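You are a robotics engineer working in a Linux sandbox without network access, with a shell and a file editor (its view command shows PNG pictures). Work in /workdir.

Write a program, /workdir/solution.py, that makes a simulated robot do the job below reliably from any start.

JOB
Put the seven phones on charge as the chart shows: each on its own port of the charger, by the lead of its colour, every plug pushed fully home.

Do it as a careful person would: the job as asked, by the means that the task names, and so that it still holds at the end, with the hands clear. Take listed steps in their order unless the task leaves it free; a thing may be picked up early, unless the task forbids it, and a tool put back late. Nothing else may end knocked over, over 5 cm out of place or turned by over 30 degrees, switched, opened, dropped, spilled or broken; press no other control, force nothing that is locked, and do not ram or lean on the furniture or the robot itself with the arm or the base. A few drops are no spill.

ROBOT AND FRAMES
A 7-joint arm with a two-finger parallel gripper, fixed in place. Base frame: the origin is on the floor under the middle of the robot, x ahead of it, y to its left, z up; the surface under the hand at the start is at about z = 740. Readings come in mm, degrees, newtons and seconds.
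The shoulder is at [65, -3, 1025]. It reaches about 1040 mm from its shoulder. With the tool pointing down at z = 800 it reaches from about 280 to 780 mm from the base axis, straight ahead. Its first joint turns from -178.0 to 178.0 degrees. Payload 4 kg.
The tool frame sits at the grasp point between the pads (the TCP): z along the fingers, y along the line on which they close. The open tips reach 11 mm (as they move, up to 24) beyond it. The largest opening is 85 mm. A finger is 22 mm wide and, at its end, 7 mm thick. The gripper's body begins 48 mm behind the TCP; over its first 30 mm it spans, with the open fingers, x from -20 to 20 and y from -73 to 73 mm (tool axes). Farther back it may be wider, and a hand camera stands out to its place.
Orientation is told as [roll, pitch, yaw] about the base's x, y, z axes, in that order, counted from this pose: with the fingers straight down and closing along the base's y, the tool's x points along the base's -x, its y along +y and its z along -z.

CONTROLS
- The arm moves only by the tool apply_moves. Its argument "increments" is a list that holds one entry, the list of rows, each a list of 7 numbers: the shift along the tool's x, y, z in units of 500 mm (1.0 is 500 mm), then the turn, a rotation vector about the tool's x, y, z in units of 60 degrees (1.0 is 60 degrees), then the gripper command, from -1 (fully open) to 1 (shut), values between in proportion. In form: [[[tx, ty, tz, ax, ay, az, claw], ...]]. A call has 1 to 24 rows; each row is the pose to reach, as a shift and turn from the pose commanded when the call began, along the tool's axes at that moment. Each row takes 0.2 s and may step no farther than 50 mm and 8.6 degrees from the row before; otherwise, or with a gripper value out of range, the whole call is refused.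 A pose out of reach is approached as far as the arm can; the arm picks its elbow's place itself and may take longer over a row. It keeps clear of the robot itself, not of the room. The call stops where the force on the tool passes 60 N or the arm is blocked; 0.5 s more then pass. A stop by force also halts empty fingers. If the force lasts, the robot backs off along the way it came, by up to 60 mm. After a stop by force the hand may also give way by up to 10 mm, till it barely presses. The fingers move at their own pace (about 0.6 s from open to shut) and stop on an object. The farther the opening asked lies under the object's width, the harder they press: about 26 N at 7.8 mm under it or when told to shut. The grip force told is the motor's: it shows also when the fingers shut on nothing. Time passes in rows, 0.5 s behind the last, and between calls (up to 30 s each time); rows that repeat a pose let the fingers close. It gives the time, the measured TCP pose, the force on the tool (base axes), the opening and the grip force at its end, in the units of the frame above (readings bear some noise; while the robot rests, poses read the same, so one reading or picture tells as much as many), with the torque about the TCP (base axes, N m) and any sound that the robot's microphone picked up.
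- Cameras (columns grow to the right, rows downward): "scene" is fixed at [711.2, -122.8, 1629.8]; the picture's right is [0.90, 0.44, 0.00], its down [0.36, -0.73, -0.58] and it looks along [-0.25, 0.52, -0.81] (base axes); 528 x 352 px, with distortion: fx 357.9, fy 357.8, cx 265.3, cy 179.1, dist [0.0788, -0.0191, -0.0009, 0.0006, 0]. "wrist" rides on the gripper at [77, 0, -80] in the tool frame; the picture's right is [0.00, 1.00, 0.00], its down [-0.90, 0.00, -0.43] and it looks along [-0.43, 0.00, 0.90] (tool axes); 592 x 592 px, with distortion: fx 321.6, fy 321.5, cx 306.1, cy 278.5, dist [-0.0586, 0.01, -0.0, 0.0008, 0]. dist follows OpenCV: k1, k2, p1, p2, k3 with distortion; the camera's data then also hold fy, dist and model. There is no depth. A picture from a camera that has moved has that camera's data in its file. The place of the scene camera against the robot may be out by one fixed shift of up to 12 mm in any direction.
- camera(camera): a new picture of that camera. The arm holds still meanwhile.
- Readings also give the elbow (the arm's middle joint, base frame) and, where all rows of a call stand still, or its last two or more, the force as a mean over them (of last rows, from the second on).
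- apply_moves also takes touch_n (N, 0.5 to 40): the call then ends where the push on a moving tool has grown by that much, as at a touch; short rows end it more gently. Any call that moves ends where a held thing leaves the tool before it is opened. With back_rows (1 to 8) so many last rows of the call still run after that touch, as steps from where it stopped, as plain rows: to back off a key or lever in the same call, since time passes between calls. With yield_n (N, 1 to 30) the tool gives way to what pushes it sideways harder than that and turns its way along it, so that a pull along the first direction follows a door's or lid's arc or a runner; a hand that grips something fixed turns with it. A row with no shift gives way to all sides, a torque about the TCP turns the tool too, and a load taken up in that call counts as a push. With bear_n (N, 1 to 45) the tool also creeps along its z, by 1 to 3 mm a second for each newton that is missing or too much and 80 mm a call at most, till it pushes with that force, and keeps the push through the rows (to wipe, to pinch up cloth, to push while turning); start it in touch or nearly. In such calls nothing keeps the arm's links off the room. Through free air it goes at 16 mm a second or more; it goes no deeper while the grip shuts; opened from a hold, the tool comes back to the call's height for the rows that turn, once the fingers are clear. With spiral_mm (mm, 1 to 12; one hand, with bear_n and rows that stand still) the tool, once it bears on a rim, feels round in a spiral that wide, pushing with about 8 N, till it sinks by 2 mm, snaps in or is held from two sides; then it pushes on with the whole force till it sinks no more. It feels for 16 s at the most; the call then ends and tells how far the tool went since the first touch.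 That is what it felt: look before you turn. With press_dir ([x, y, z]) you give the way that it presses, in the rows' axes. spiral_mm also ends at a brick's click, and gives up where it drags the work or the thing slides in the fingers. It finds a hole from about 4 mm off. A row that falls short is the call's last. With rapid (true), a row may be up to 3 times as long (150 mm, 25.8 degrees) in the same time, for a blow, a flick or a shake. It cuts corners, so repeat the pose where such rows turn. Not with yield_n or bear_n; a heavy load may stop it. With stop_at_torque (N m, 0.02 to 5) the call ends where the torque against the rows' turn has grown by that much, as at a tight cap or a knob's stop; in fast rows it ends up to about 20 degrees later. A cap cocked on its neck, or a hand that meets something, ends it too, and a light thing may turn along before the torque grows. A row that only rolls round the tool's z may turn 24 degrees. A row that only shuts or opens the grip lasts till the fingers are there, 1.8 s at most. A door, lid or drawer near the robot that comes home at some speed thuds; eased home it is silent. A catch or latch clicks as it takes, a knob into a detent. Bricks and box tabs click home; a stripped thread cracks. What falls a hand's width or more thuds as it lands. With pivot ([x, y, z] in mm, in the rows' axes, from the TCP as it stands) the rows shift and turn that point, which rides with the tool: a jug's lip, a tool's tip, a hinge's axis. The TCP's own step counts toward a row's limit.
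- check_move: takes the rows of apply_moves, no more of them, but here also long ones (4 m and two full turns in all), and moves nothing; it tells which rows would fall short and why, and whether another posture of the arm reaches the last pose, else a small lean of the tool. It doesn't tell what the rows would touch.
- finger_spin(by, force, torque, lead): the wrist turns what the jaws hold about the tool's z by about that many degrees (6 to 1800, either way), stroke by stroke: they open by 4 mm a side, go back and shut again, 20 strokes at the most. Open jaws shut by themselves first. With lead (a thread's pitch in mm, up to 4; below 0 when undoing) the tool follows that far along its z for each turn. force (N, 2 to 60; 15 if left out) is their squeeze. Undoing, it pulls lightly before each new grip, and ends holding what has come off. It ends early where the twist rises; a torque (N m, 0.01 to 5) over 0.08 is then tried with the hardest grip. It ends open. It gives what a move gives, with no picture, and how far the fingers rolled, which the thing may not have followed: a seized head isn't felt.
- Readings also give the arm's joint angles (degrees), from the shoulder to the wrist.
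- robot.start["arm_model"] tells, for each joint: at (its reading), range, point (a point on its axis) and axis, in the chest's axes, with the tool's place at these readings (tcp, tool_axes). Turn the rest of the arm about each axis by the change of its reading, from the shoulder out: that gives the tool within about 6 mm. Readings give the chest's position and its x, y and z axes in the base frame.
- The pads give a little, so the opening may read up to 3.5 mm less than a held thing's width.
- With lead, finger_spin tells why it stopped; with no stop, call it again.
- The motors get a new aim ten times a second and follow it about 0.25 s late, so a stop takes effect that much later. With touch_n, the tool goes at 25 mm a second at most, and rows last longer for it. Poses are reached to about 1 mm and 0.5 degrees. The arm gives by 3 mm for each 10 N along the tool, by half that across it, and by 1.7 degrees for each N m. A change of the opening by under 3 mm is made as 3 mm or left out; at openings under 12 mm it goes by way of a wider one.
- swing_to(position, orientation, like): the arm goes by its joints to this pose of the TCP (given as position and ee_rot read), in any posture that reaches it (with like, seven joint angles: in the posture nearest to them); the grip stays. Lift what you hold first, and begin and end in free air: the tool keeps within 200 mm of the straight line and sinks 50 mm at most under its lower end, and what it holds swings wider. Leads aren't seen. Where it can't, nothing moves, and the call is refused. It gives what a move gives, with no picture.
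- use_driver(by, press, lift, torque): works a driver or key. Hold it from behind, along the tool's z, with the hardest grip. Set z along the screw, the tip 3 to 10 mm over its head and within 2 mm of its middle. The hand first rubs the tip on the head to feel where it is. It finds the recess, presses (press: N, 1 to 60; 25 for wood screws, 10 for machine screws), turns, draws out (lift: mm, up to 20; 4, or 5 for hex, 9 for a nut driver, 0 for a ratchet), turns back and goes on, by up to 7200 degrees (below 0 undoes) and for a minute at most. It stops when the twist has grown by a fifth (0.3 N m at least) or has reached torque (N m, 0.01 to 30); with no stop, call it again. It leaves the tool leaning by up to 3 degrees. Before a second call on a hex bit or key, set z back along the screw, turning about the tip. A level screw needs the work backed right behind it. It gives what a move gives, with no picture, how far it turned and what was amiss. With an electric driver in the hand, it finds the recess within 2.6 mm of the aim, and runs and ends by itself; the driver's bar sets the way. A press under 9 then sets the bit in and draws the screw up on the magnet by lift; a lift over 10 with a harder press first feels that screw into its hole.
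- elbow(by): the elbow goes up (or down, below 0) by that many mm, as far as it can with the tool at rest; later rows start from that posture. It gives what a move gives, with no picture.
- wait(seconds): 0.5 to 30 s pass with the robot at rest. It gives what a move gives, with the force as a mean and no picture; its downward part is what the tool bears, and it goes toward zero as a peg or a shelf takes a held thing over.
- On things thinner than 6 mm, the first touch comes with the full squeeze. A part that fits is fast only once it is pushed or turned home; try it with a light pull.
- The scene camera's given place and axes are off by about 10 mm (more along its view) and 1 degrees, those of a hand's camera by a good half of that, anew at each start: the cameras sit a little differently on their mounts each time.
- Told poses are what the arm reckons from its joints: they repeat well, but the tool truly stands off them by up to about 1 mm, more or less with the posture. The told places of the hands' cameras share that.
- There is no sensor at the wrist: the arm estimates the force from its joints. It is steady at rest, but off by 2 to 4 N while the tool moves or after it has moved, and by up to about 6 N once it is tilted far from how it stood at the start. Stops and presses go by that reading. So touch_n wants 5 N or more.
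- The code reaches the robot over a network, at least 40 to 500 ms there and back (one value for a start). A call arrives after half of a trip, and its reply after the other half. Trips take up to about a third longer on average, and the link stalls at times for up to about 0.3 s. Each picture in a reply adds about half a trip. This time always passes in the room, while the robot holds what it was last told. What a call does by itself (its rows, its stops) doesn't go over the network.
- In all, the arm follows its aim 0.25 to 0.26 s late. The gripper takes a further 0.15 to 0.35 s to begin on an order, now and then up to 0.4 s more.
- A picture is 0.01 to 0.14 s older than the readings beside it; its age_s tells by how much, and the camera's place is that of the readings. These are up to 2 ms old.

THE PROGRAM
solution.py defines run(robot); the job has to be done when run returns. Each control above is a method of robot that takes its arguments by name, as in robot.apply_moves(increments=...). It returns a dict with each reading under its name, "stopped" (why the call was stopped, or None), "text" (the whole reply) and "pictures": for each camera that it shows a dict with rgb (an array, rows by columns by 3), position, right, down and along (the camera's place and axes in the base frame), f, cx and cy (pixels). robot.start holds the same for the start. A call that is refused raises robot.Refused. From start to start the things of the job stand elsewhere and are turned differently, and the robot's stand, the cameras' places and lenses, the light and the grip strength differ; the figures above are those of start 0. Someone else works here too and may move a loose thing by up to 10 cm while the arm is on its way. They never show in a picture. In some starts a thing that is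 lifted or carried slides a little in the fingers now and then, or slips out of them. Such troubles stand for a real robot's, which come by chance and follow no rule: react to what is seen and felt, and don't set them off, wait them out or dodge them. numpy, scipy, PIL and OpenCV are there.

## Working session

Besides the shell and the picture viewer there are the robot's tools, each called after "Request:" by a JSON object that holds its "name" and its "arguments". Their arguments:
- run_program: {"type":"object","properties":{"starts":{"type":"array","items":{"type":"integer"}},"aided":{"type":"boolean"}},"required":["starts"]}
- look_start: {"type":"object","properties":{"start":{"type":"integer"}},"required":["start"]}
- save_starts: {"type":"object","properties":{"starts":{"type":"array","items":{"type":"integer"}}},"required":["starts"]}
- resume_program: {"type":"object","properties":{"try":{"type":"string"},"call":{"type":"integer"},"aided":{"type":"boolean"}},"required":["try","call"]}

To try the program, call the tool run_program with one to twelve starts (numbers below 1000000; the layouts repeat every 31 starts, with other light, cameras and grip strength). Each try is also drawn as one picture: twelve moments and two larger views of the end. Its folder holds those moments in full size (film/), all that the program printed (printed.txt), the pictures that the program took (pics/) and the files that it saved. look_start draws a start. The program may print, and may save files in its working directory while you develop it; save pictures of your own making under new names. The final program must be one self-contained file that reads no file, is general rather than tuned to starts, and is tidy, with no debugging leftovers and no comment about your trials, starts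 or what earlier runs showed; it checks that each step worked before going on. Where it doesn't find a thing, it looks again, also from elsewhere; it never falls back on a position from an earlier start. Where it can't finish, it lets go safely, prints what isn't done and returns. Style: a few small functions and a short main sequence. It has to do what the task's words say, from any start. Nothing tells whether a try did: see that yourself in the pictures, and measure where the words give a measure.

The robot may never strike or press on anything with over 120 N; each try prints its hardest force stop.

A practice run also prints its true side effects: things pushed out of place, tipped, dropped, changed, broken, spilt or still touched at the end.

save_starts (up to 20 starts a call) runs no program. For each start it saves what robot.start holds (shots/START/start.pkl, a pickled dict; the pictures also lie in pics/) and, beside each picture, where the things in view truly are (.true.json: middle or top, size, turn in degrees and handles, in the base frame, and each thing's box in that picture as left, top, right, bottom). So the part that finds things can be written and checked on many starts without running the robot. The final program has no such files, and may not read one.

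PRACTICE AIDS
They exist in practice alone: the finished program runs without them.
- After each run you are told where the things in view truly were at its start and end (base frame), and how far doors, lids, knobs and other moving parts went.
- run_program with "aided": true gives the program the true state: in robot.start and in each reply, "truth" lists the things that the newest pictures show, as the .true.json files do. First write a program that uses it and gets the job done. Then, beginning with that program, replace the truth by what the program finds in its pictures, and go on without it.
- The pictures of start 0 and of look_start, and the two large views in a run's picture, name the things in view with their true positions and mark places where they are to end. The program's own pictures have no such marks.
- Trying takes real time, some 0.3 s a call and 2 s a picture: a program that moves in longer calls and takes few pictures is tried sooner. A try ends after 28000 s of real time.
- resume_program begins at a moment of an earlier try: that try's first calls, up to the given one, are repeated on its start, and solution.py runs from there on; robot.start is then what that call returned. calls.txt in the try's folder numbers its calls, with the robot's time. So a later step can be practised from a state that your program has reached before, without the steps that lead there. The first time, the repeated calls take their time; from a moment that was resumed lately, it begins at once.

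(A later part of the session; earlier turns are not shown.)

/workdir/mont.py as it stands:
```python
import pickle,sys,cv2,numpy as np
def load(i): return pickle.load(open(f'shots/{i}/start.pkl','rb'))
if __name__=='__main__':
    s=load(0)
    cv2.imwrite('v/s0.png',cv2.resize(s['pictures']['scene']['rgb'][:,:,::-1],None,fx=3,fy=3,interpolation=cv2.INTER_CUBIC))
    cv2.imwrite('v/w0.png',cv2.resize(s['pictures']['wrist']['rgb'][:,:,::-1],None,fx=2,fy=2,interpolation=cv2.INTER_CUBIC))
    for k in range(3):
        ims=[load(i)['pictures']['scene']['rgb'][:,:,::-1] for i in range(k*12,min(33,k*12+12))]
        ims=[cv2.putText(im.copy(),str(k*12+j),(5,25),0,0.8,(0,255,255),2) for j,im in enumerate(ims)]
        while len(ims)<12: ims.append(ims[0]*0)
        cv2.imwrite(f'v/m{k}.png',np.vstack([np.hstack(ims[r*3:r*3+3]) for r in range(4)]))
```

View /workdir/v/s0.png

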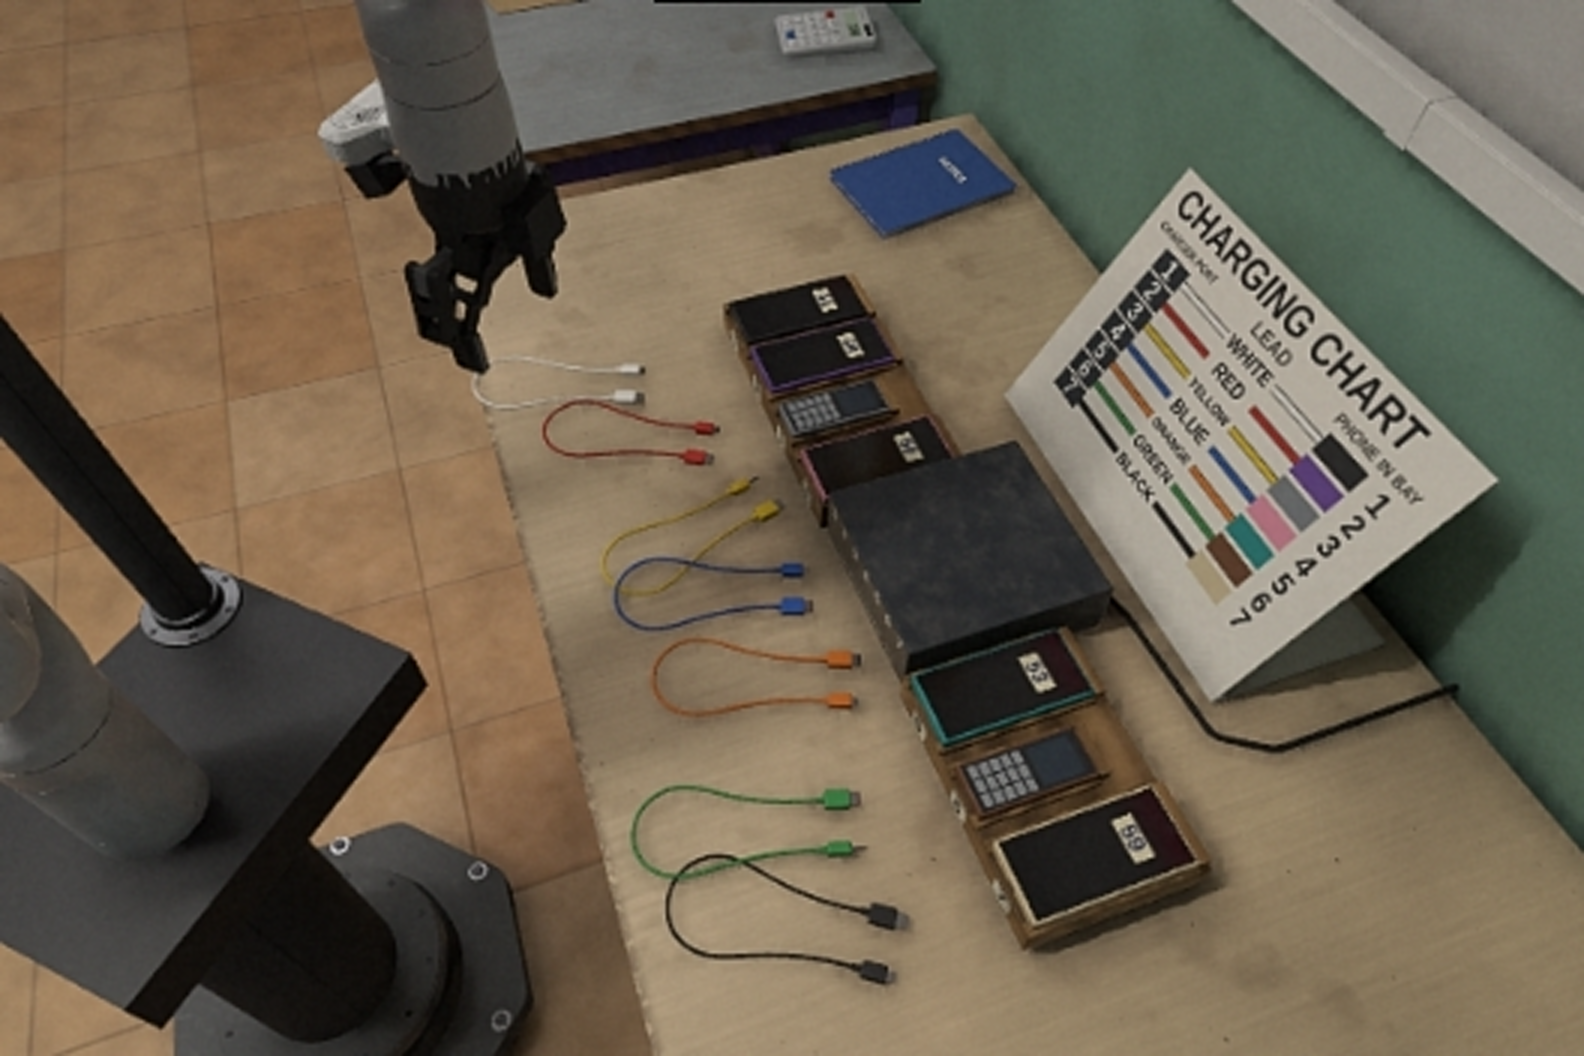

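View /workdir/v/w0.png

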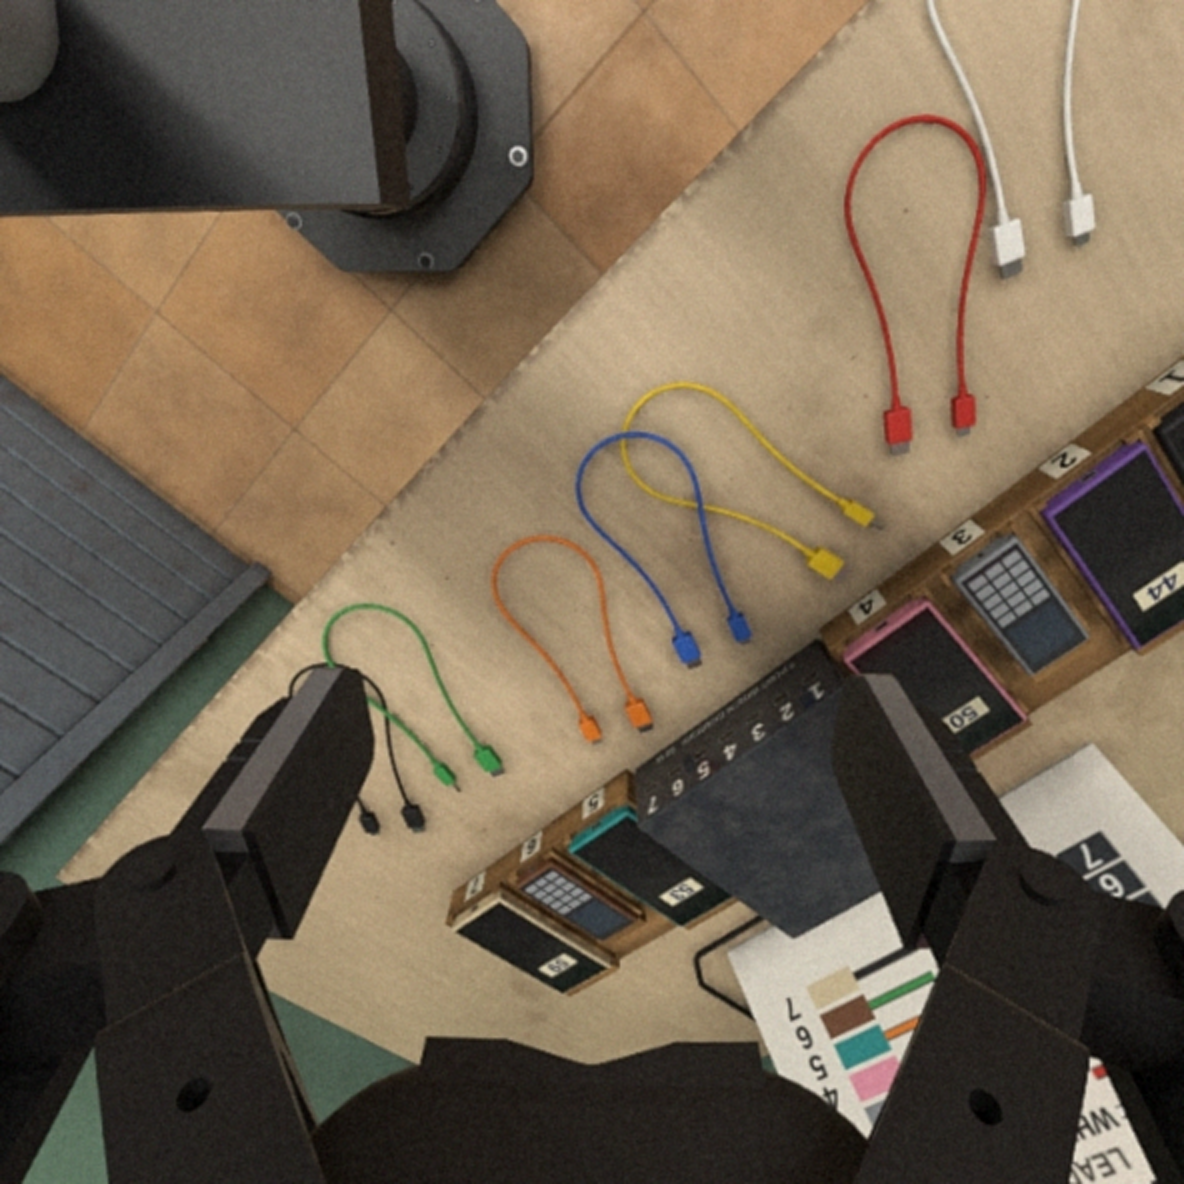

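View /workdir/v/m0.png

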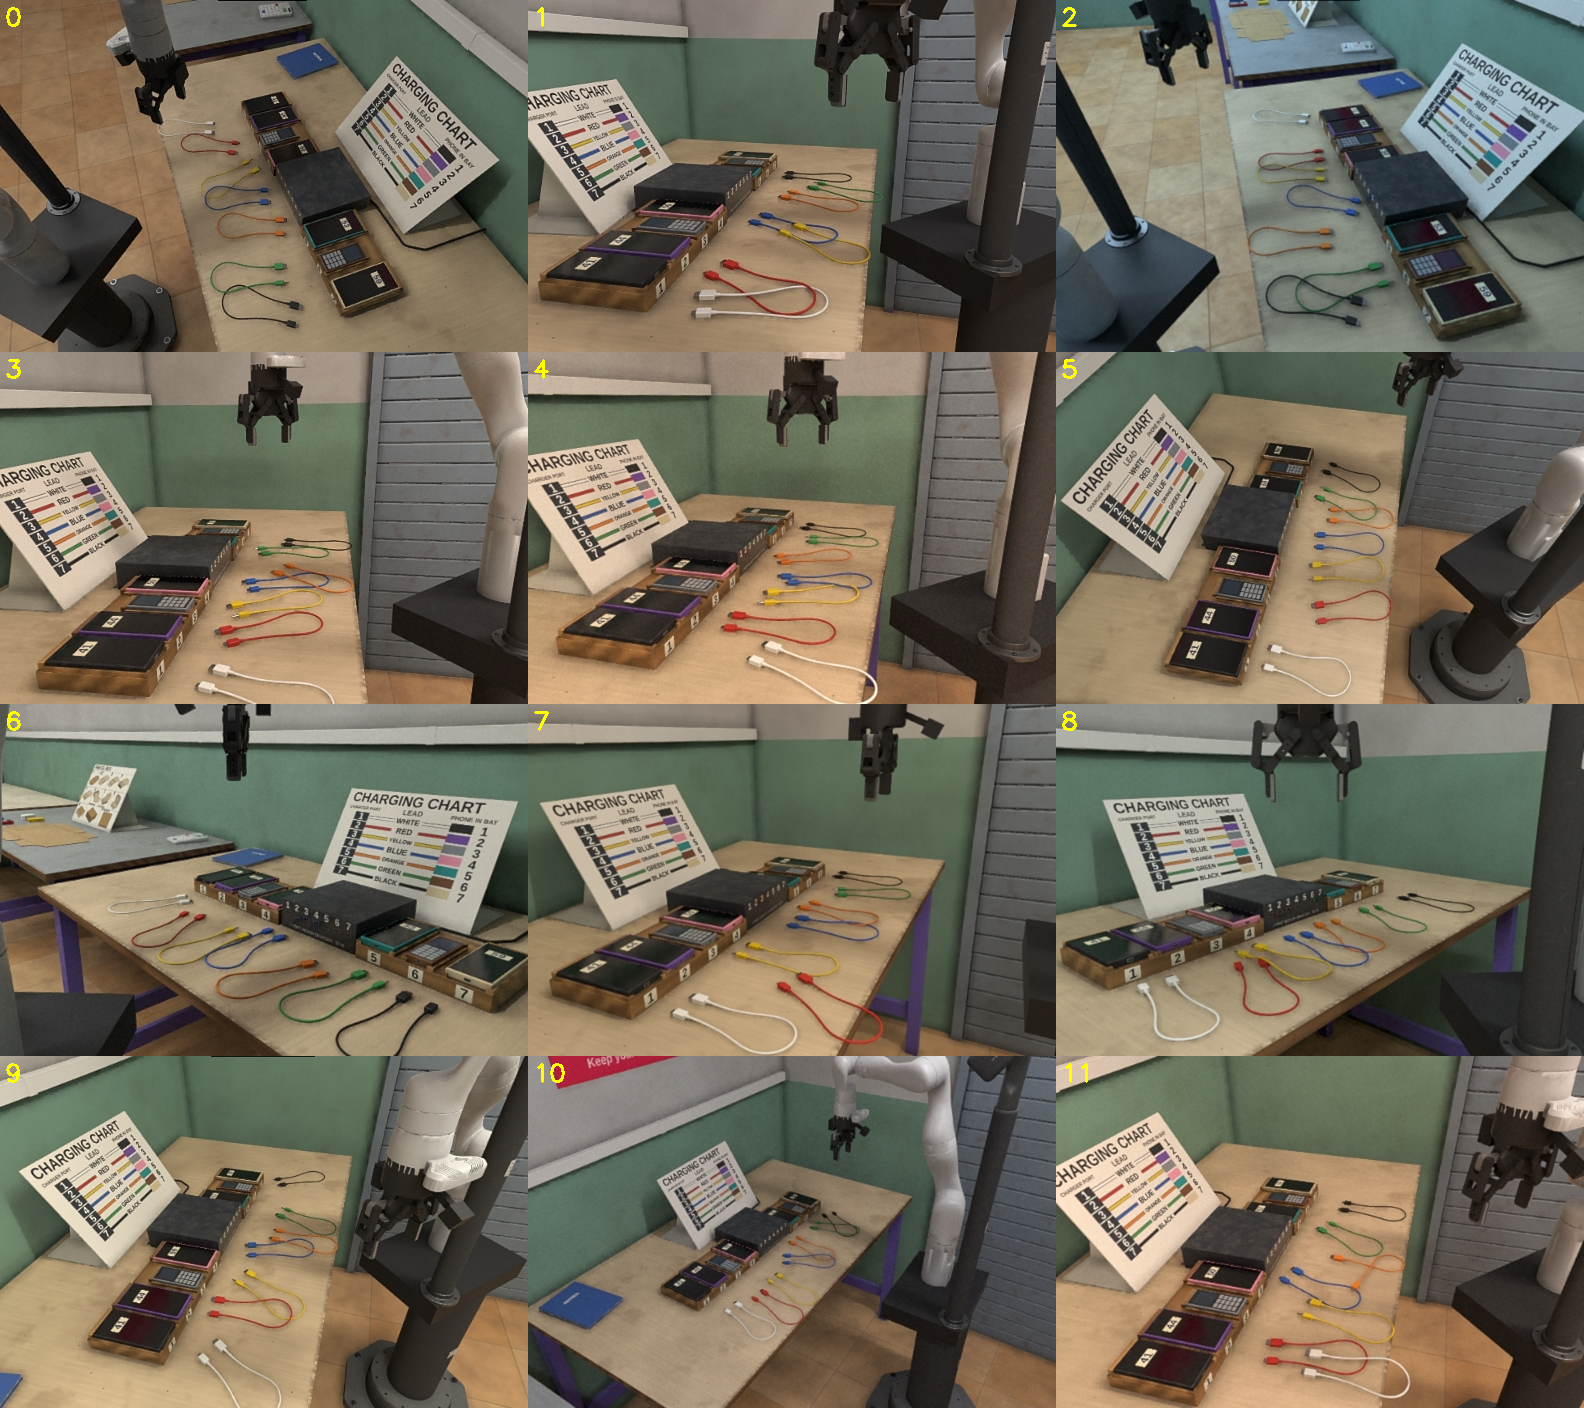

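View /workdir/v/m1.png

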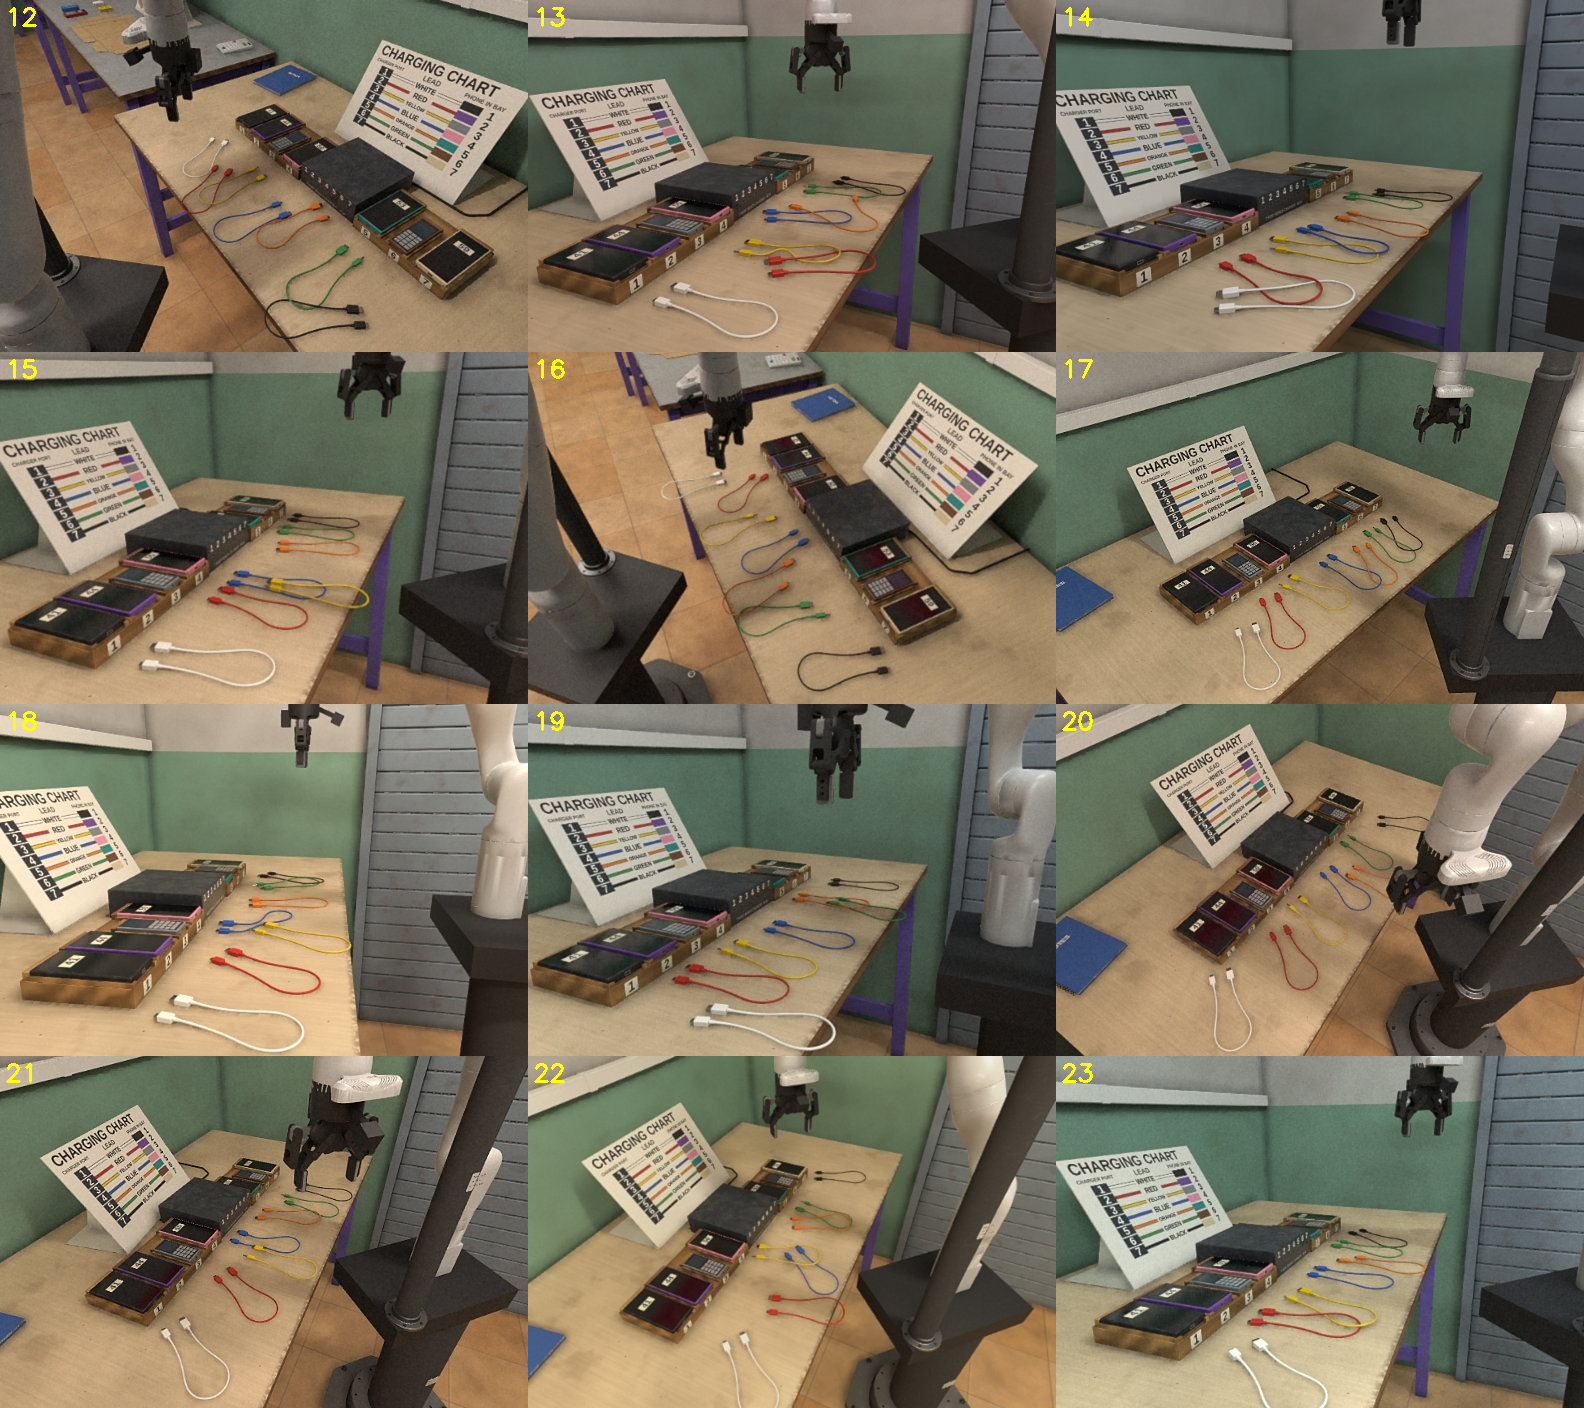

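View /workdir/v/m2.png

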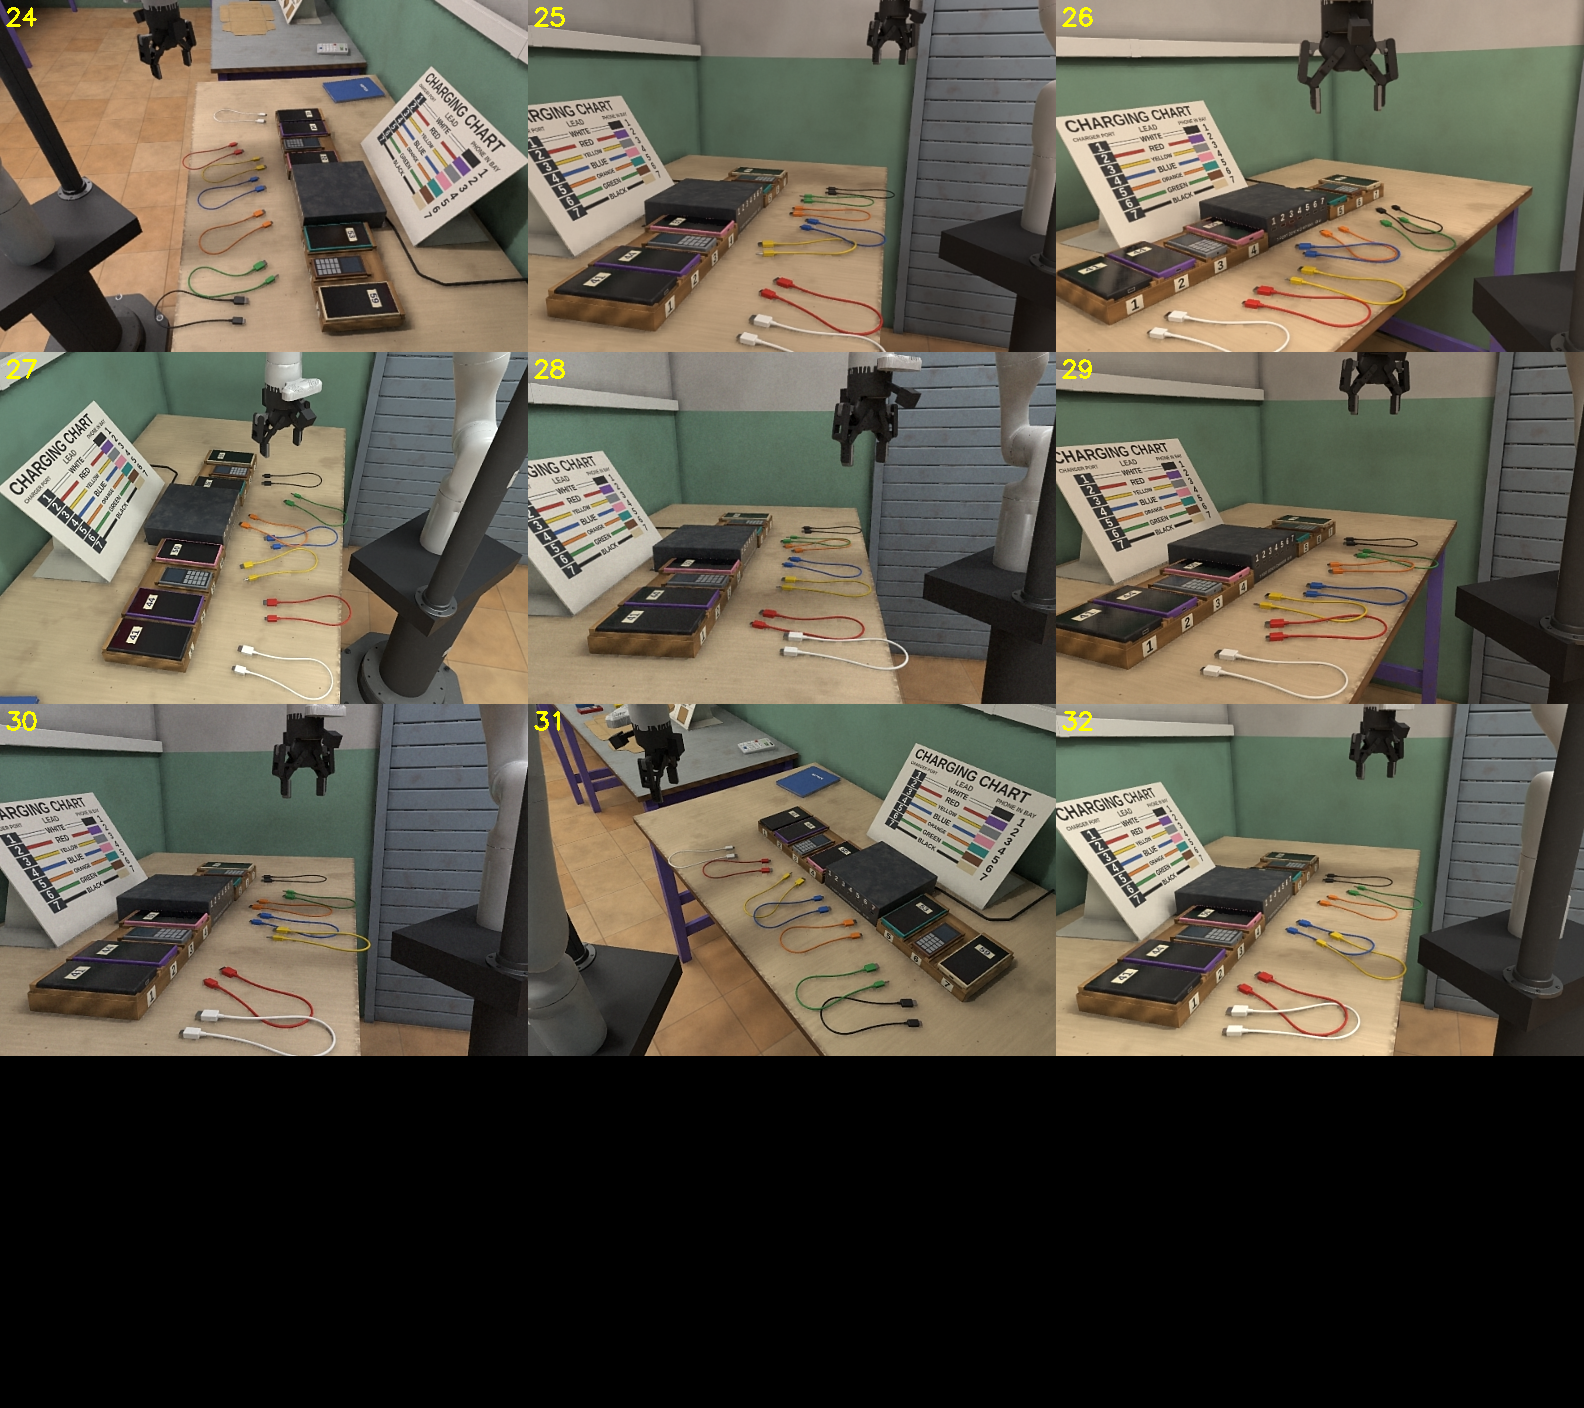

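```bash
cd /workdir; python3 - <<'E'
import json,pickle,numpy as np
from mont import load
names={}
for i in range(33):
    s=load(i)
    th={}
    for c in('scene','wrist'):
        for t in json.load(open(f'shots/{i}/pics/000_{c}.true.json'))['things']:
            th[t['name']]=t; names.setdefault(t['name'],[]).append((i,t))
    w=s['pictures']['wrist']
    print(i,s['position'],s['ee_rot'],s['joint angles'],s['chest position'],len(th),w['rgb'].shape,round(w['f']),s['pictures']['scene']['rgb'].shape, np.round(w['position']-s['position'],1), np.round(w['along'],2))
for n,l in names.items(): print(n,len(l),{k:v for k,v in l[0][1].items() if k not in('name','corners')})
E
```

```text
0 [262.5, 355.9, 1087.9] [0.0, 0.0, 0.0] [57.8, 13.4, -3.1, 83.3, 0.7, 83.3, 119.2] [-0.0, 0.1, 1024.8] 16 (592, 592, 3) 322 (352, 528, 3) [-76.6   0.7  80.6] [ 0.43  0.   -0.9 ]
1 [-29.1, 459.1, 1044.1] [0.0, 0.0, 0.0] [93.6, 22.8, -10.9, 78.6, 4.3, 79.0, 75.4] [-0.1, 0.1, 1024.6] 16 (592, 592, 3) 322 (352, 528, 3) [-76.    0.5  80.9] [ 0.43  0.   -0.9 ]
2 [30.9, 375.4, 1074.5] [0.1, 0.0, 0.0] [94.2, 9.1, 0.0, 91.2, 0.0, 79.6, 85.7] [-0.0, -0.1, 1024.7] 16 (592, 592, 3) 322 (352, 528, 3) [-76.1   0.5  80.4] [ 0.43  0.   -0.9 ]
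3 [446.5, 309.7, 1056.0] [0.0, 0.0, 0.0] [36.2, 25.9, -3.9, 71.0, 1.7, 83.1, 140.1] [0.1, 0.0, 1024.7] 16 (592, 592, 3) 322 (352, 528, 3) [-77.5  -1.   81. ] [ 0.43  0.   -0.9 ]
4 [322.2, 327.9, 1042.2] [0.0, 0.0, 0.0] [51.6, 15.9, 0.6, 88.4, -0.2, 75.7, 129.0] [-0.0, 0.0, 1024.9] 16 (592, 592, 3) 322 (352, 528, 3) [-77.8   0.4  80.7] [ 0.43  0.   -0.9 ]
5 [396.0, 180.5, 1093.4] [0.1, 0.0, 0.0] [-1.5, 12.5, -37.2, 86.3, 7.5, 83.7, 144.1] [0.0, 0.1, 1024.8] 16 (592, 592, 3) 322 (352, 528, 3) [-77.4   0.7  80.4] [ 0.43  0.   -0.9 ]
6 [318.6, 331.9, 1082.1] [0.0, 0.0, 0.0] [51.5, 15.0, -0.5, 82.3, 0.1, 82.7, 128.0] [-0.0, 0.1, 1024.8] 16 (592, 592, 3) 322 (352, 528, 3) [-77.6   0.3  80.2] [ 0.43  0.   -0.9 ]
7 [433.3, 154.2, 1044.3] [0.0, 0.0, -0.1] [-19.1, 23.7, -60.3, 89.6, 20.9, 78.9, 136.7] [0.1, 0.1, 1024.8] 16 (592, 592, 3) 322 (352, 528, 3) [-76.7   0.9  80.7] [ 0.43 -0.   -0.9 ]
8 [107.8, 441.1, 1044.2] [0.0, 0.0, 0.0] [81.8, 19.1, -2.6, 83.6, 0.9, 77.4, 95.6] [0.0, -0.1, 1024.9] 16 (592, 592, 3) 322 (352, 528, 3) [-75.7  -0.8  80.7] [ 0.43 -0.   -0.9 ]
9 [-90.2, 451.2, 1035.9] [0.0, 0.0, 0.0] [93.0, 25.7, -24.3, 77.7, 10.5, 78.9, 62.8] [-0.1, 0.0, 1024.8] 16 (592, 592, 3) 322 (352, 528, 3) [-76.4   0.4  80.6] [ 0.43  0.   -0.9 ]
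10 [483.4, -78.7, 1082.6] [0.1, -0.1, 0.1] [13.1, 17.4, 33.6, 81.3, -9.7, 84.1, -159.6] [-0.0, -0.0, 1024.7] 16 (592, 592, 3) 322 (352, 528, 3) [-77.7   0.4  80.1] [ 0.43 -0.   -0.9 ]
11 [-1.0, 376.2, 1080.7] [0.1, 0.0, 0.1] [97.4, 9.7, -2.0, 89.3, 0.3, 80.9, 80.7] [0.0, 0.1, 1024.9] 16 (592, 592, 3) 322 (352, 528, 3) [-76.7  -1.   80.7] [ 0.43  0.   -0.9 ]
12 [168.4, 428.3, 1023.1] [0.0, 0.0, 0.0] [75.1, 19.5, -0.7, 86.9, 0.3, 73.6, 104.1] [-0.1, 0.0, 1024.8] 16 (592, 592, 3) 322 (352, 528, 3) [-76.8   1.2  80.5] [ 0.43 -0.   -0.9 ]
13 [471.6, 303.9, 1007.5] [0.0, 0.0, 0.0] [30.2, 29.9, -10.4, 74.1, 5.3, 76.4, 139.5] [-0.1, 0.1, 1025.0] 16 (592, 592, 3) 322 (352, 528, 3) [-78.3   0.3  80.3] [ 0.43  0.   -0.9 ]
14 [457.7, 45.7, 1108.2] [0.0, 0.0, -0.1] [-41.6, 33.9, -87.1, 80.1, 34.0, 96.6, 139.5] [-0.0, -0.1, 1024.8] 16 (592, 592, 3) 322 (352, 528, 3) [-76.3   0.3  80.3] [ 0.43  0.   -0.9 ]
15 [393.0, 162.9, 1047.0] [0.0, 0.1, -0.2] [-9.2, 13.5, -43.7, 95.0, 9.6, 75.4, 143.6] [0.1, 0.0, 1024.8] 16 (592, 592, 3) 322 (352, 528, 3) [-77.7   0.5  80.5] [ 0.43 -0.   -0.9 ]
16 [258.8, 359.0, 1042.3] [0.0, 0.1, 0.1] [58.5, 14.8, -3.0, 90.0, 0.8, 75.3, 118.4] [-0.2, 0.0, 1024.8] 16 (592, 592, 3) 322 (352, 528, 3) [-76.4   0.7  80.7] [ 0.43 -0.   -0.9 ]
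17 [425.9, 172.8, 1086.8] [0.0, 0.0, 0.0] [2.2, 15.2, -30.6, 83.5, 7.7, 83.4, 147.2] [-0.1, -0.1, 1025.0] 16 (592, 592, 3) 322 (352, 528, 3) [-76.5   0.9  80.5] [ 0.43 -0.   -0.9 ]
18 [515.0, -90.1, 1074.2] [0.0, 0.0, -0.2] [9.1, 22.3, 31.6, 75.9, -11.5, 85.0, -158.5] [-0.2, -0.1, 1024.7] 16 (592, 592, 3) 322 (352, 528, 3) [-75.8  -0.1  80.7] [ 0.43 -0.   -0.9 ]
19 [309.7, 341.2, 1050.3] [0.1, -0.1, -0.1] [51.3, 16.0, -3.2, 86.8, 0.9, 77.1, 125.4] [-0.1, 0.1, 1024.8] 16 (592, 592, 3) 322 (352, 528, 3) [-76.   -0.2  80.5] [ 0.43  0.   -0.9 ]
20 [-33.0, 374.9, 1101.0] [0.1, 0.0, 0.0] [87.7, 11.1, -20.1, 84.7, 3.8, 84.8, 72.3] [0.2, -0.1, 1024.9] 16 (592, 592, 3) 322 (352, 528, 3) [-78.    0.1  80.7] [ 0.43  0.   -0.9 ]
21 [10.9, 375.9, 1091.9] [0.1, 0.0, -0.1] [96.8, 9.1, -0.5, 88.0, 0.1, 82.8, 82.6] [-0.1, -0.0, 1024.8] 16 (592, 592, 3) 322 (352, 528, 3) [-77.9   0.9  80.6] [ 0.43  0.   -0.9 ]
22 [445.7, 311.5, 1055.1] [0.0, 0.0, 0.1] [36.6, 26.0, -3.6, 71.1, 1.6, 82.9, 140.0] [0.2, -0.2, 1024.8] 16 (592, 592, 3) 322 (352, 528, 3) [-77.2   0.8  80.6] [ 0.43 -0.   -0.9 ]
23 [411.5, 199.0, 1049.8] [0.2, -0.1, -0.1] [2.7, 16.7, -35.4, 89.4, 9.8, 76.9, 140.8] [-0.2, 0.1, 1024.7] 16 (592, 592, 3) 322 (352, 528, 3) [-76.   -0.9  80.9] [ 0.43 -0.   -0.9 ]
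24 [119.5, 443.6, 1064.7] [0.0, 0.0, 0.1] [87.4, 18.9, 7.5, 80.1, -2.5, 81.2, 100.2] [-0.2, 0.2, 1024.9] 16 (592, 592, 3) 322 (352, 528, 3) [-76.8   0.6  80.7] [ 0.43  0.   -0.9 ]
25 [438.5, 139.3, 1109.3] [0.1, 0.0, 0.1] [-7.1, 15.5, -36.9, 80.0, 9.2, 87.5, 151.0] [0.0, 0.0, 1024.9] 16 (592, 592, 3) 322 (352, 528, 3) [-76.1  -1.1  79.8] [ 0.43  0.   -0.9 ]
26 [175.2, 425.2, 1038.5] [0.0, 0.0, 0.0] [75.2, 18.7, 0.8, 85.1, -0.3, 76.1, 105.6] [0.0, -0.0, 1024.7] 16 (592, 592, 3) 322 (352, 528, 3) [-74.4   0.   77.6] [ 0.43 -0.   -0.9 ]
27 [345.0, 315.1, 1007.1] [0.0, 0.0, 0.0] [46.7, 18.0, -1.3, 92.2, 0.4, 69.8, 131.9] [-0.1, 0.1, 1024.8] 16 (592, 592, 3) 322 (352, 528, 3) [-77.8   0.   80.7] [ 0.43 -0.   -0.9 ]
28 [163.5, 444.7, 1024.3] [-0.1, 0.0, 0.0] [76.1, 21.5, -1.0, 83.8, 0.4, 74.9, 102.9] [0.0, 0.1, 1024.7] 16 (592, 592, 3) 322 (352, 528, 3) [-76.5   1.   80.2] [ 0.43 -0.   -0.9 ]
29 [327.8, 321.9, 1084.2] [0.0, 0.0, 0.0] [50.0, 14.7, 0.0, 82.2, 0.0, 83.1, 129.9] [-0.0, -0.1, 1024.6] 16 (592, 592, 3) 322 (352, 528, 3) [-77.6   1.2  80.6] [ 0.43 -0.   -0.9 ]
30 [337.8, 312.6, 1022.7] [0.0, -0.1, 0.0] [48.1, 16.4, -0.1, 91.5, 0.0, 72.1, 131.8] [-0.1, -0.1, 1024.7] 16 (592, 592, 3) 322 (352, 528, 3) [-77.1   0.8  80.3] [ 0.43  0.   -0.9 ]
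31 [93.3, 450.5, 1029.3] [0.1, 0.0, 0.0] [84.7, 20.5, -1.2, 84.3, 0.4, 75.1, 94.0] [0.2, -0.1, 1024.7] 16 (592, 592, 3) 322 (352, 528, 3) [-77.5  -0.6  80.6] [ 0.43  0.   -0.9 ]
32 [438.7, 138.1, 1044.7] [0.0, 0.0, 0.1] [-22.3, 24.1, -61.8, 89.7, 21.5, 79.1, 138.6] [0.0, -0.0, 1024.8] 16 (592, 592, 3) 322 (352, 528, 3) [-77.7   0.6  80.4] [ 0.43  0.   -0.9 ]
white phone lead 66 {'centre': [73.0, 573.0, 742.0], 'top_z': 744.0, 'box': [157, 119, 205, 137]}
wide white plug 66 {'centre': [179.0, 594.0, 744.0], 'size': [16.0, 9.0, 40.0], 'yaw': -67.0, 'tilt': 90, 'foot_top_z': [740.0, 749.0], 'box': [203, 130, 215, 135]}
small white plug 66 {'centre': [161.0, 634.0, 744.0], 'size': [14.0, 9.0, 36.0], 'yaw': -67.0, 'tilt': 90, 'foot_top_z': [740.0, 749.0], 'box': [205, 121, 215, 125]}
red phone lead 66 {'centre': [186.0, 542.0, 742.0], 'top_z': 744.0, 'box': [181, 133, 229, 153]}
wide red plug 66 {'centre': [293.0, 548.0, 744.0], 'size': [16.0, 9.0, 40.0], 'yaw': -75.0, 'tilt': 90, 'foot_top_z': [740.0, 749.0], 'box': [226, 150, 238, 155]}
small red plug 66 {'centre': [281.0, 590.0, 744.0], 'size': [14.0, 9.0, 36.0], 'yaw': -75.0, 'tilt': 90, 'foot_top_z': [740.0, 749.0], 'box': [229, 140, 240, 146]}
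yellow phone lead 66 {'centre': [324.0, 431.0, 742.0], 'top_z': 744.0, 'box': [200, 165, 250, 198]}
wide yellow plug 66 {'centre': [396.0, 514.0, 744.0], 'size': [16.0, 9.0, 40.0], 'yaw': -32.0, 'tilt': 90, 'foot_top_z': [740.0, 749.0], 'box': [250, 166, 261, 174]}
round yellow plug 66 {'centre': [358.0, 534.0, 744.0], 'size': [11.0, 9.0, 43.0], 'yaw': -30.0, 'tilt': 90, 'foot_top_z': [740.0, 749.0], 'box': [241, 159, 253, 166]}
blue phone lead 66 {'centre': [369.0, 388.0, 744.0], 'top_z': 747.0, 'box': [204, 185, 258, 210]}
wide blue plug 66 {'centre': [473.0, 416.0, 744.0], 'size': [16.0, 9.0, 40.0], 'yaw': -64.0, 'tilt': 90, 'foot_top_z': [740.0, 749.0], 'box': [257, 199, 271, 205]}
small blue plug 66 {'centre': [452.0, 456.0, 744.0], 'size': [14.0, 9.0, 36.0], 'yaw': -65.0, 'tilt': 90, 'foot_top_z': [740.0, 749.0], 'box': [258, 188, 269, 193]}
orange phone lead 66 {'centre': [450.0, 320.0, 742.0], 'top_z': 744.0, 'box': [217, 213, 273, 238]}
wide orange plug 66 {'centre': [539.0, 381.0, 744.0], 'size': [16.0, 9.0, 40.0], 'yaw': -67.0, 'tilt': 90, 'foot_top_z': [740.0, 749.0], 'box': [273, 217, 287, 223]}
small orange plug 66 {'centre': [556.0, 340.0, 744.0], 'size': [14.0, 9.0, 36.0], 'yaw': -67.0, 'tilt': 90, 'foot_top_z': [740.0, 749.0], 'box': [273, 231, 286, 237]}
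green phone lead 66 {'centre': [509.0, 182.0, 743.0], 'top_z': 746.0, 'box': [210, 262, 273, 293]}
```

```bash
cd /workdir; cat > geo.py <<'E'
import numpy as np, cv2
def K(p): return np.array([[p['f'],0,p['cx']],[0,p['fy'],p['cy']],[0,0,1.]])
def Rc(p): return np.array([p['right'],p['down'],p['along']],float).T
def rays(p,uv):
    n=cv2.undistortPoints(np.asarray(uv,float).reshape(-1,1,2),K(p),np.array(p['dist'],float)).reshape(-1,2)
    return np.c_[n,np.ones(len(n))]@Rc(p).T
def onz(p,uv,z):
    r=rays(p,uv); o=np.array(p['position'],float)
    return o+r*((z-o[2])/r[:,2])[:,None]
def proj(p,X):
    c=(np.asarray(X,float).reshape(-1,3)-p['position'])@Rc(p)
    x=c[:,0]/c[:,2];y=c[:,1]/c[:,2];k1,k2,p1,p2,k3=p['dist'];r=x*x+y*y
    g=1+k1*r+k2*r*r+k3*r**3
    return np.c_[p['f']*(x*g+2*p1*x*y+p2*(r+2*x*x))+p['cx'],p['fy']*(y*g+p1*(r+2*y*y)+2*p2*x*y)+p['cy']]
E
python3 - <<'E'
from geo import *
from mont import load
s=load(0);w=s['pictures']['wrist']
print(onz(w,np.array([[822,627],[630,773],[455,888],[1184,348]])/2,740))
import json
for i in range(31):
    th={t['name']:t for t in json.load(open(f'shots/{i}/pics/000_scene.true.json'))['things']}
    print(i,[ (t['centre'][:2],t.get('yaw'),t.get('tilt'),t.get('foot_top_z')) for n,t in th.items() if n in('wide white plug','wide blue plug','wide orange plug')], th['green phone lead']['centre'])
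E
```

```text
[[450.88185817 521.36475422 740.        ]
 [602.07545904 372.74609221 740.        ]
 [757.99642103 199.26788273 740.        ]
 [235.75651424 737.47424814 740.        ]]
0 [([179.0, 594.0], -67.0, 90, [740.0, 749.0]), ([473.0, 416.0], -64.0, 90, [740.0, 749.0]), ([539.0, 381.0], -67.0, 90, [740.0, 749.0])] [509.0, 182.0, 743.0]
1 [([107.0, 630.0], -35.0, 87, [740.0, 750.0]), ([329.0, 400.0], -64.0, 90, [740.0, 749.0]), ([407.0, 302.0], -60.0, 90, [740.0, 749.0])] [345.0, 135.0, 742.0]
2 [([45.0, 781.0], -71.0, 90, [740.0, 749.0]), ([369.0, 477.0], -79.0, 90, [740.0, 749.0]), ([343.0, 391.0], -59.0, 90, [740.0, 749.0])] [423.0, 266.0, 742.0]
3 [([177.0, 608.0], -59.0, 90, [740.0, 749.0]), ([425.0, 383.0], -23.0, 90, [740.0, 749.0]), ([424.0, 304.0], -77.0, 88, [740.0, 750.0])] [512.0, 154.0, 742.0]
4 [([114.0, 507.0], -61.0, 90, [740.0, 749.0]), ([348.0, 355.0], -30.0, 90, [740.0, 749.0]), ([423.0, 316.0], -14.0, 90, [740.0, 749.0])] [473.0, 80.0, 742.0]
5 [([181.0, 721.0], -51.0, 90, [740.0, 749.0]), ([404.0, 446.0], -37.0, 90, [740.0, 749.0]), ([429.0, 386.0], -38.0, 90, [740.0, 749.0])] [444.0, 298.0, 743.0]
6 [([151.0, 648.0], -65.0, 90, [740.0, 749.0]), ([390.0, 441.0], -52.0, 90, [740.0, 749.0]), ([443.0, 330.0], -65.0, 90, [740.0, 749.0])] [460.0, 214.0, 742.0]
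7 [([627.0, 441.0], -93.0, 90, [740.0, 749.0]), ([612.0, 78.0], -86.0, 89, [740.0, 749.0]), ([635.0, 18.0], -97.0, 90, [740.0, 749.0])] [494.0, -166.0, 742.0]
8 [([170.0, 658.0], -60.0, 90, [740.0, 749.0]), ([365.0, 431.0], -49.0, 90, [740.0, 749.0]), ([422.0, 400.0], -62.0, 90, [740.0, 749.0])] [439.0, 221.0, 742.0]
9 [([66.0, 704.0], -74.0, 90, [740.0, 749.0]), ([330.0, 486.0], -24.0, 90, [740.0, 749.0]), ([319.0, 413.0], -48.0, 90, [740.0, 752.0])] [330.0, 266.0, 742.0]
10 [([549.0, 480.0], -101.0, 90, [740.0, 749.0]), ([564.0, 168.0], -62.0, 89, [740.0, 749.0]), ([592.0, 89.0], -94.0, 90, [740.0, 749.0])] [481.0, -105.0, 744.0]
11 [([149.0, 596.0], -41.0, 89, [740.0, 749.0]), ([389.0, 509.0], -69.0, 90, [740.0, 749.0]), ([385.0, 396.0], -48.0, 90, [740.0, 749.0])] [422.0, 312.0, 742.0]
12 [([177.0, 691.0], -11.0, 90, [740.0, 749.0]), ([402.0, 411.0], -53.0, 90, [740.0, 749.0]), ([476.0, 455.0], -61.0, 90, [740.0, 749.0])] [494.0, 229.0, 743.0]
13 [([125.0, 691.0], -46.0, 90, [740.0, 749.0]), ([381.0, 462.0], -23.0, 90, [740.0, 749.0]), ([388.0, 399.0], -63.0, 87, [740.0, 750.0])] [445.0, 223.0, 743.0]
14 [([558.0, 446.0], -50.0, 87, [740.0, 750.0]), ([586.0, 144.0], -102.0, 90, [740.0, 749.0]), ([562.0, 67.0], -96.0, 90, [740.0, 749.0])] [518.0, -119.0, 742.0]
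15 [([129.0, 688.0], -33.0, 90, [740.0, 749.0]), ([325.0, 490.0], -40.0, 90, [740.0, 749.0]), ([412.0, 357.0], -26.0, 90, [740.0, 749.0])] [475.0, 211.0, 742.0]
16 [([100.0, 558.0], -48.0, 90, [740.0, 749.0]), ([420.0, 413.0], -33.0, 90, [740.0, 749.0]), ([407.0, 332.0], -34.0, 90, [740.0, 749.0])] [419.0, 165.0, 743.0]
17 [([65.0, 673.0], -71.0, 90, [740.0, 749.0]), ([345.0, 462.0], -40.0, 90, [740.0, 749.0]), ([381.0, 386.0], -70.0, 90, [740.0, 749.0])] [384.0, 266.0, 743.0]
18 [([630.0, 498.0], -100.0, 90, [740.0, 749.0]), ([641.0, 187.0], -86.0, 90, [740.0, 749.0]), ([601.0, 54.0], -76.0, 90, [740.0, 749.0])] [526.0, -178.0, 743.0]
19 [([437.0, 467.0], -76.0, 90, [740.0, 749.0]), ([503.0, 128.0], -93.0, 90, [740.0, 749.0]), ([532.0, -40.0], -82.0, 90, [740.0, 749.0])] [334.0, -43.0, 742.0]
20 [([86.0, 764.0], -80.0, 90, [740.0, 749.0]), ([387.0, 418.0], -64.0, 90, [740.0, 749.0]), ([345.0, 371.0], -42.0, 90, [740.0, 749.0])] [422.0, 273.0, 742.0]
21 [([94.0, 638.0], -74.0, 90, [740.0, 749.0]), ([361.0, 416.0], -49.0, 90, [740.0, 749.0]), ([416.0, 337.0], -21.0, 90, [740.0, 749.0])] [411.0, 139.0, 743.0]
22 [([74.0, 567.0], -83.0, 90, [740.0, 749.0]), ([303.0, 338.0], -75.0, 90, [740.0, 749.0]), ([401.0, 308.0], -20.0, 90, [740.0, 749.0])] [413.0, 185.0, 743.0]
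23 [([138.0, 701.0], -78.0, 90, [740.0, 749.0]), ([403.0, 474.0], -47.0, 90, [740.0, 749.0]), ([427.0, 401.0], -42.0, 90, [740.0, 749.0])] [468.0, 285.0, 742.0]
24 [([127.0, 773.0], -58.0, 90, [740.0, 749.0]), ([347.0, 504.0], -26.0, 90, [740.0, 749.0]), ([406.0, 428.0], -21.0, 90, [740.0, 749.0])] [471.0, 218.0, 742.0]
25 [([59.0, 723.0], -53.0, 90, [740.0, 749.0]), ([348.0, 435.0], -63.0, 90, [740.0, 749.0]), ([409.0, 438.0], -38.0, 90, [740.0, 749.0])] [439.0, 259.0, 742.0]
26 [([118.0, 692.0], -24.0, 90, [740.0, 749.0]), ([346.0, 483.0], -14.0, 89, [740.0, 749.0]), ([408.0, 430.0], -64.0, 90, [740.0, 749.0])] [353.0, 233.0, 743.0]
27 [([87.0, 592.0], -51.0, 90, [740.0, 749.0]), ([332.0, 352.0], -29.0, 90, [740.0, 749.0]), ([417.0, 379.0], -63.0, 90, [740.0, 749.0])] [332.0, 160.0, 742.0]
28 [([134.0, 633.0], -48.0, 90, [740.0, 749.0]), ([424.0, 395.0], -62.0, 90, [740.0, 749.0]), ([473.0, 343.0], -18.0, 90, [740.0, 749.0])] [488.0, 226.0, 744.0]
29 [([63.0, 691.0], -39.0, 90, [740.0, 749.0]), ([265.0, 477.0], -32.0, 90, [740.0, 749.0]), ([329.0, 402.0], -14.0, 90, [740.0, 749.0])] [342.0, 219.0, 743.0]
30 [([102.0, 669.0], -44.0, 88, [740.0, 750.0]), ([388.0, 380.0], -60.0, 90, [740.0, 749.0]), ([452.0, 362.0], -52.0, 90, [740.0, 749.0])] [391.0, 187.0, 742.0]
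```

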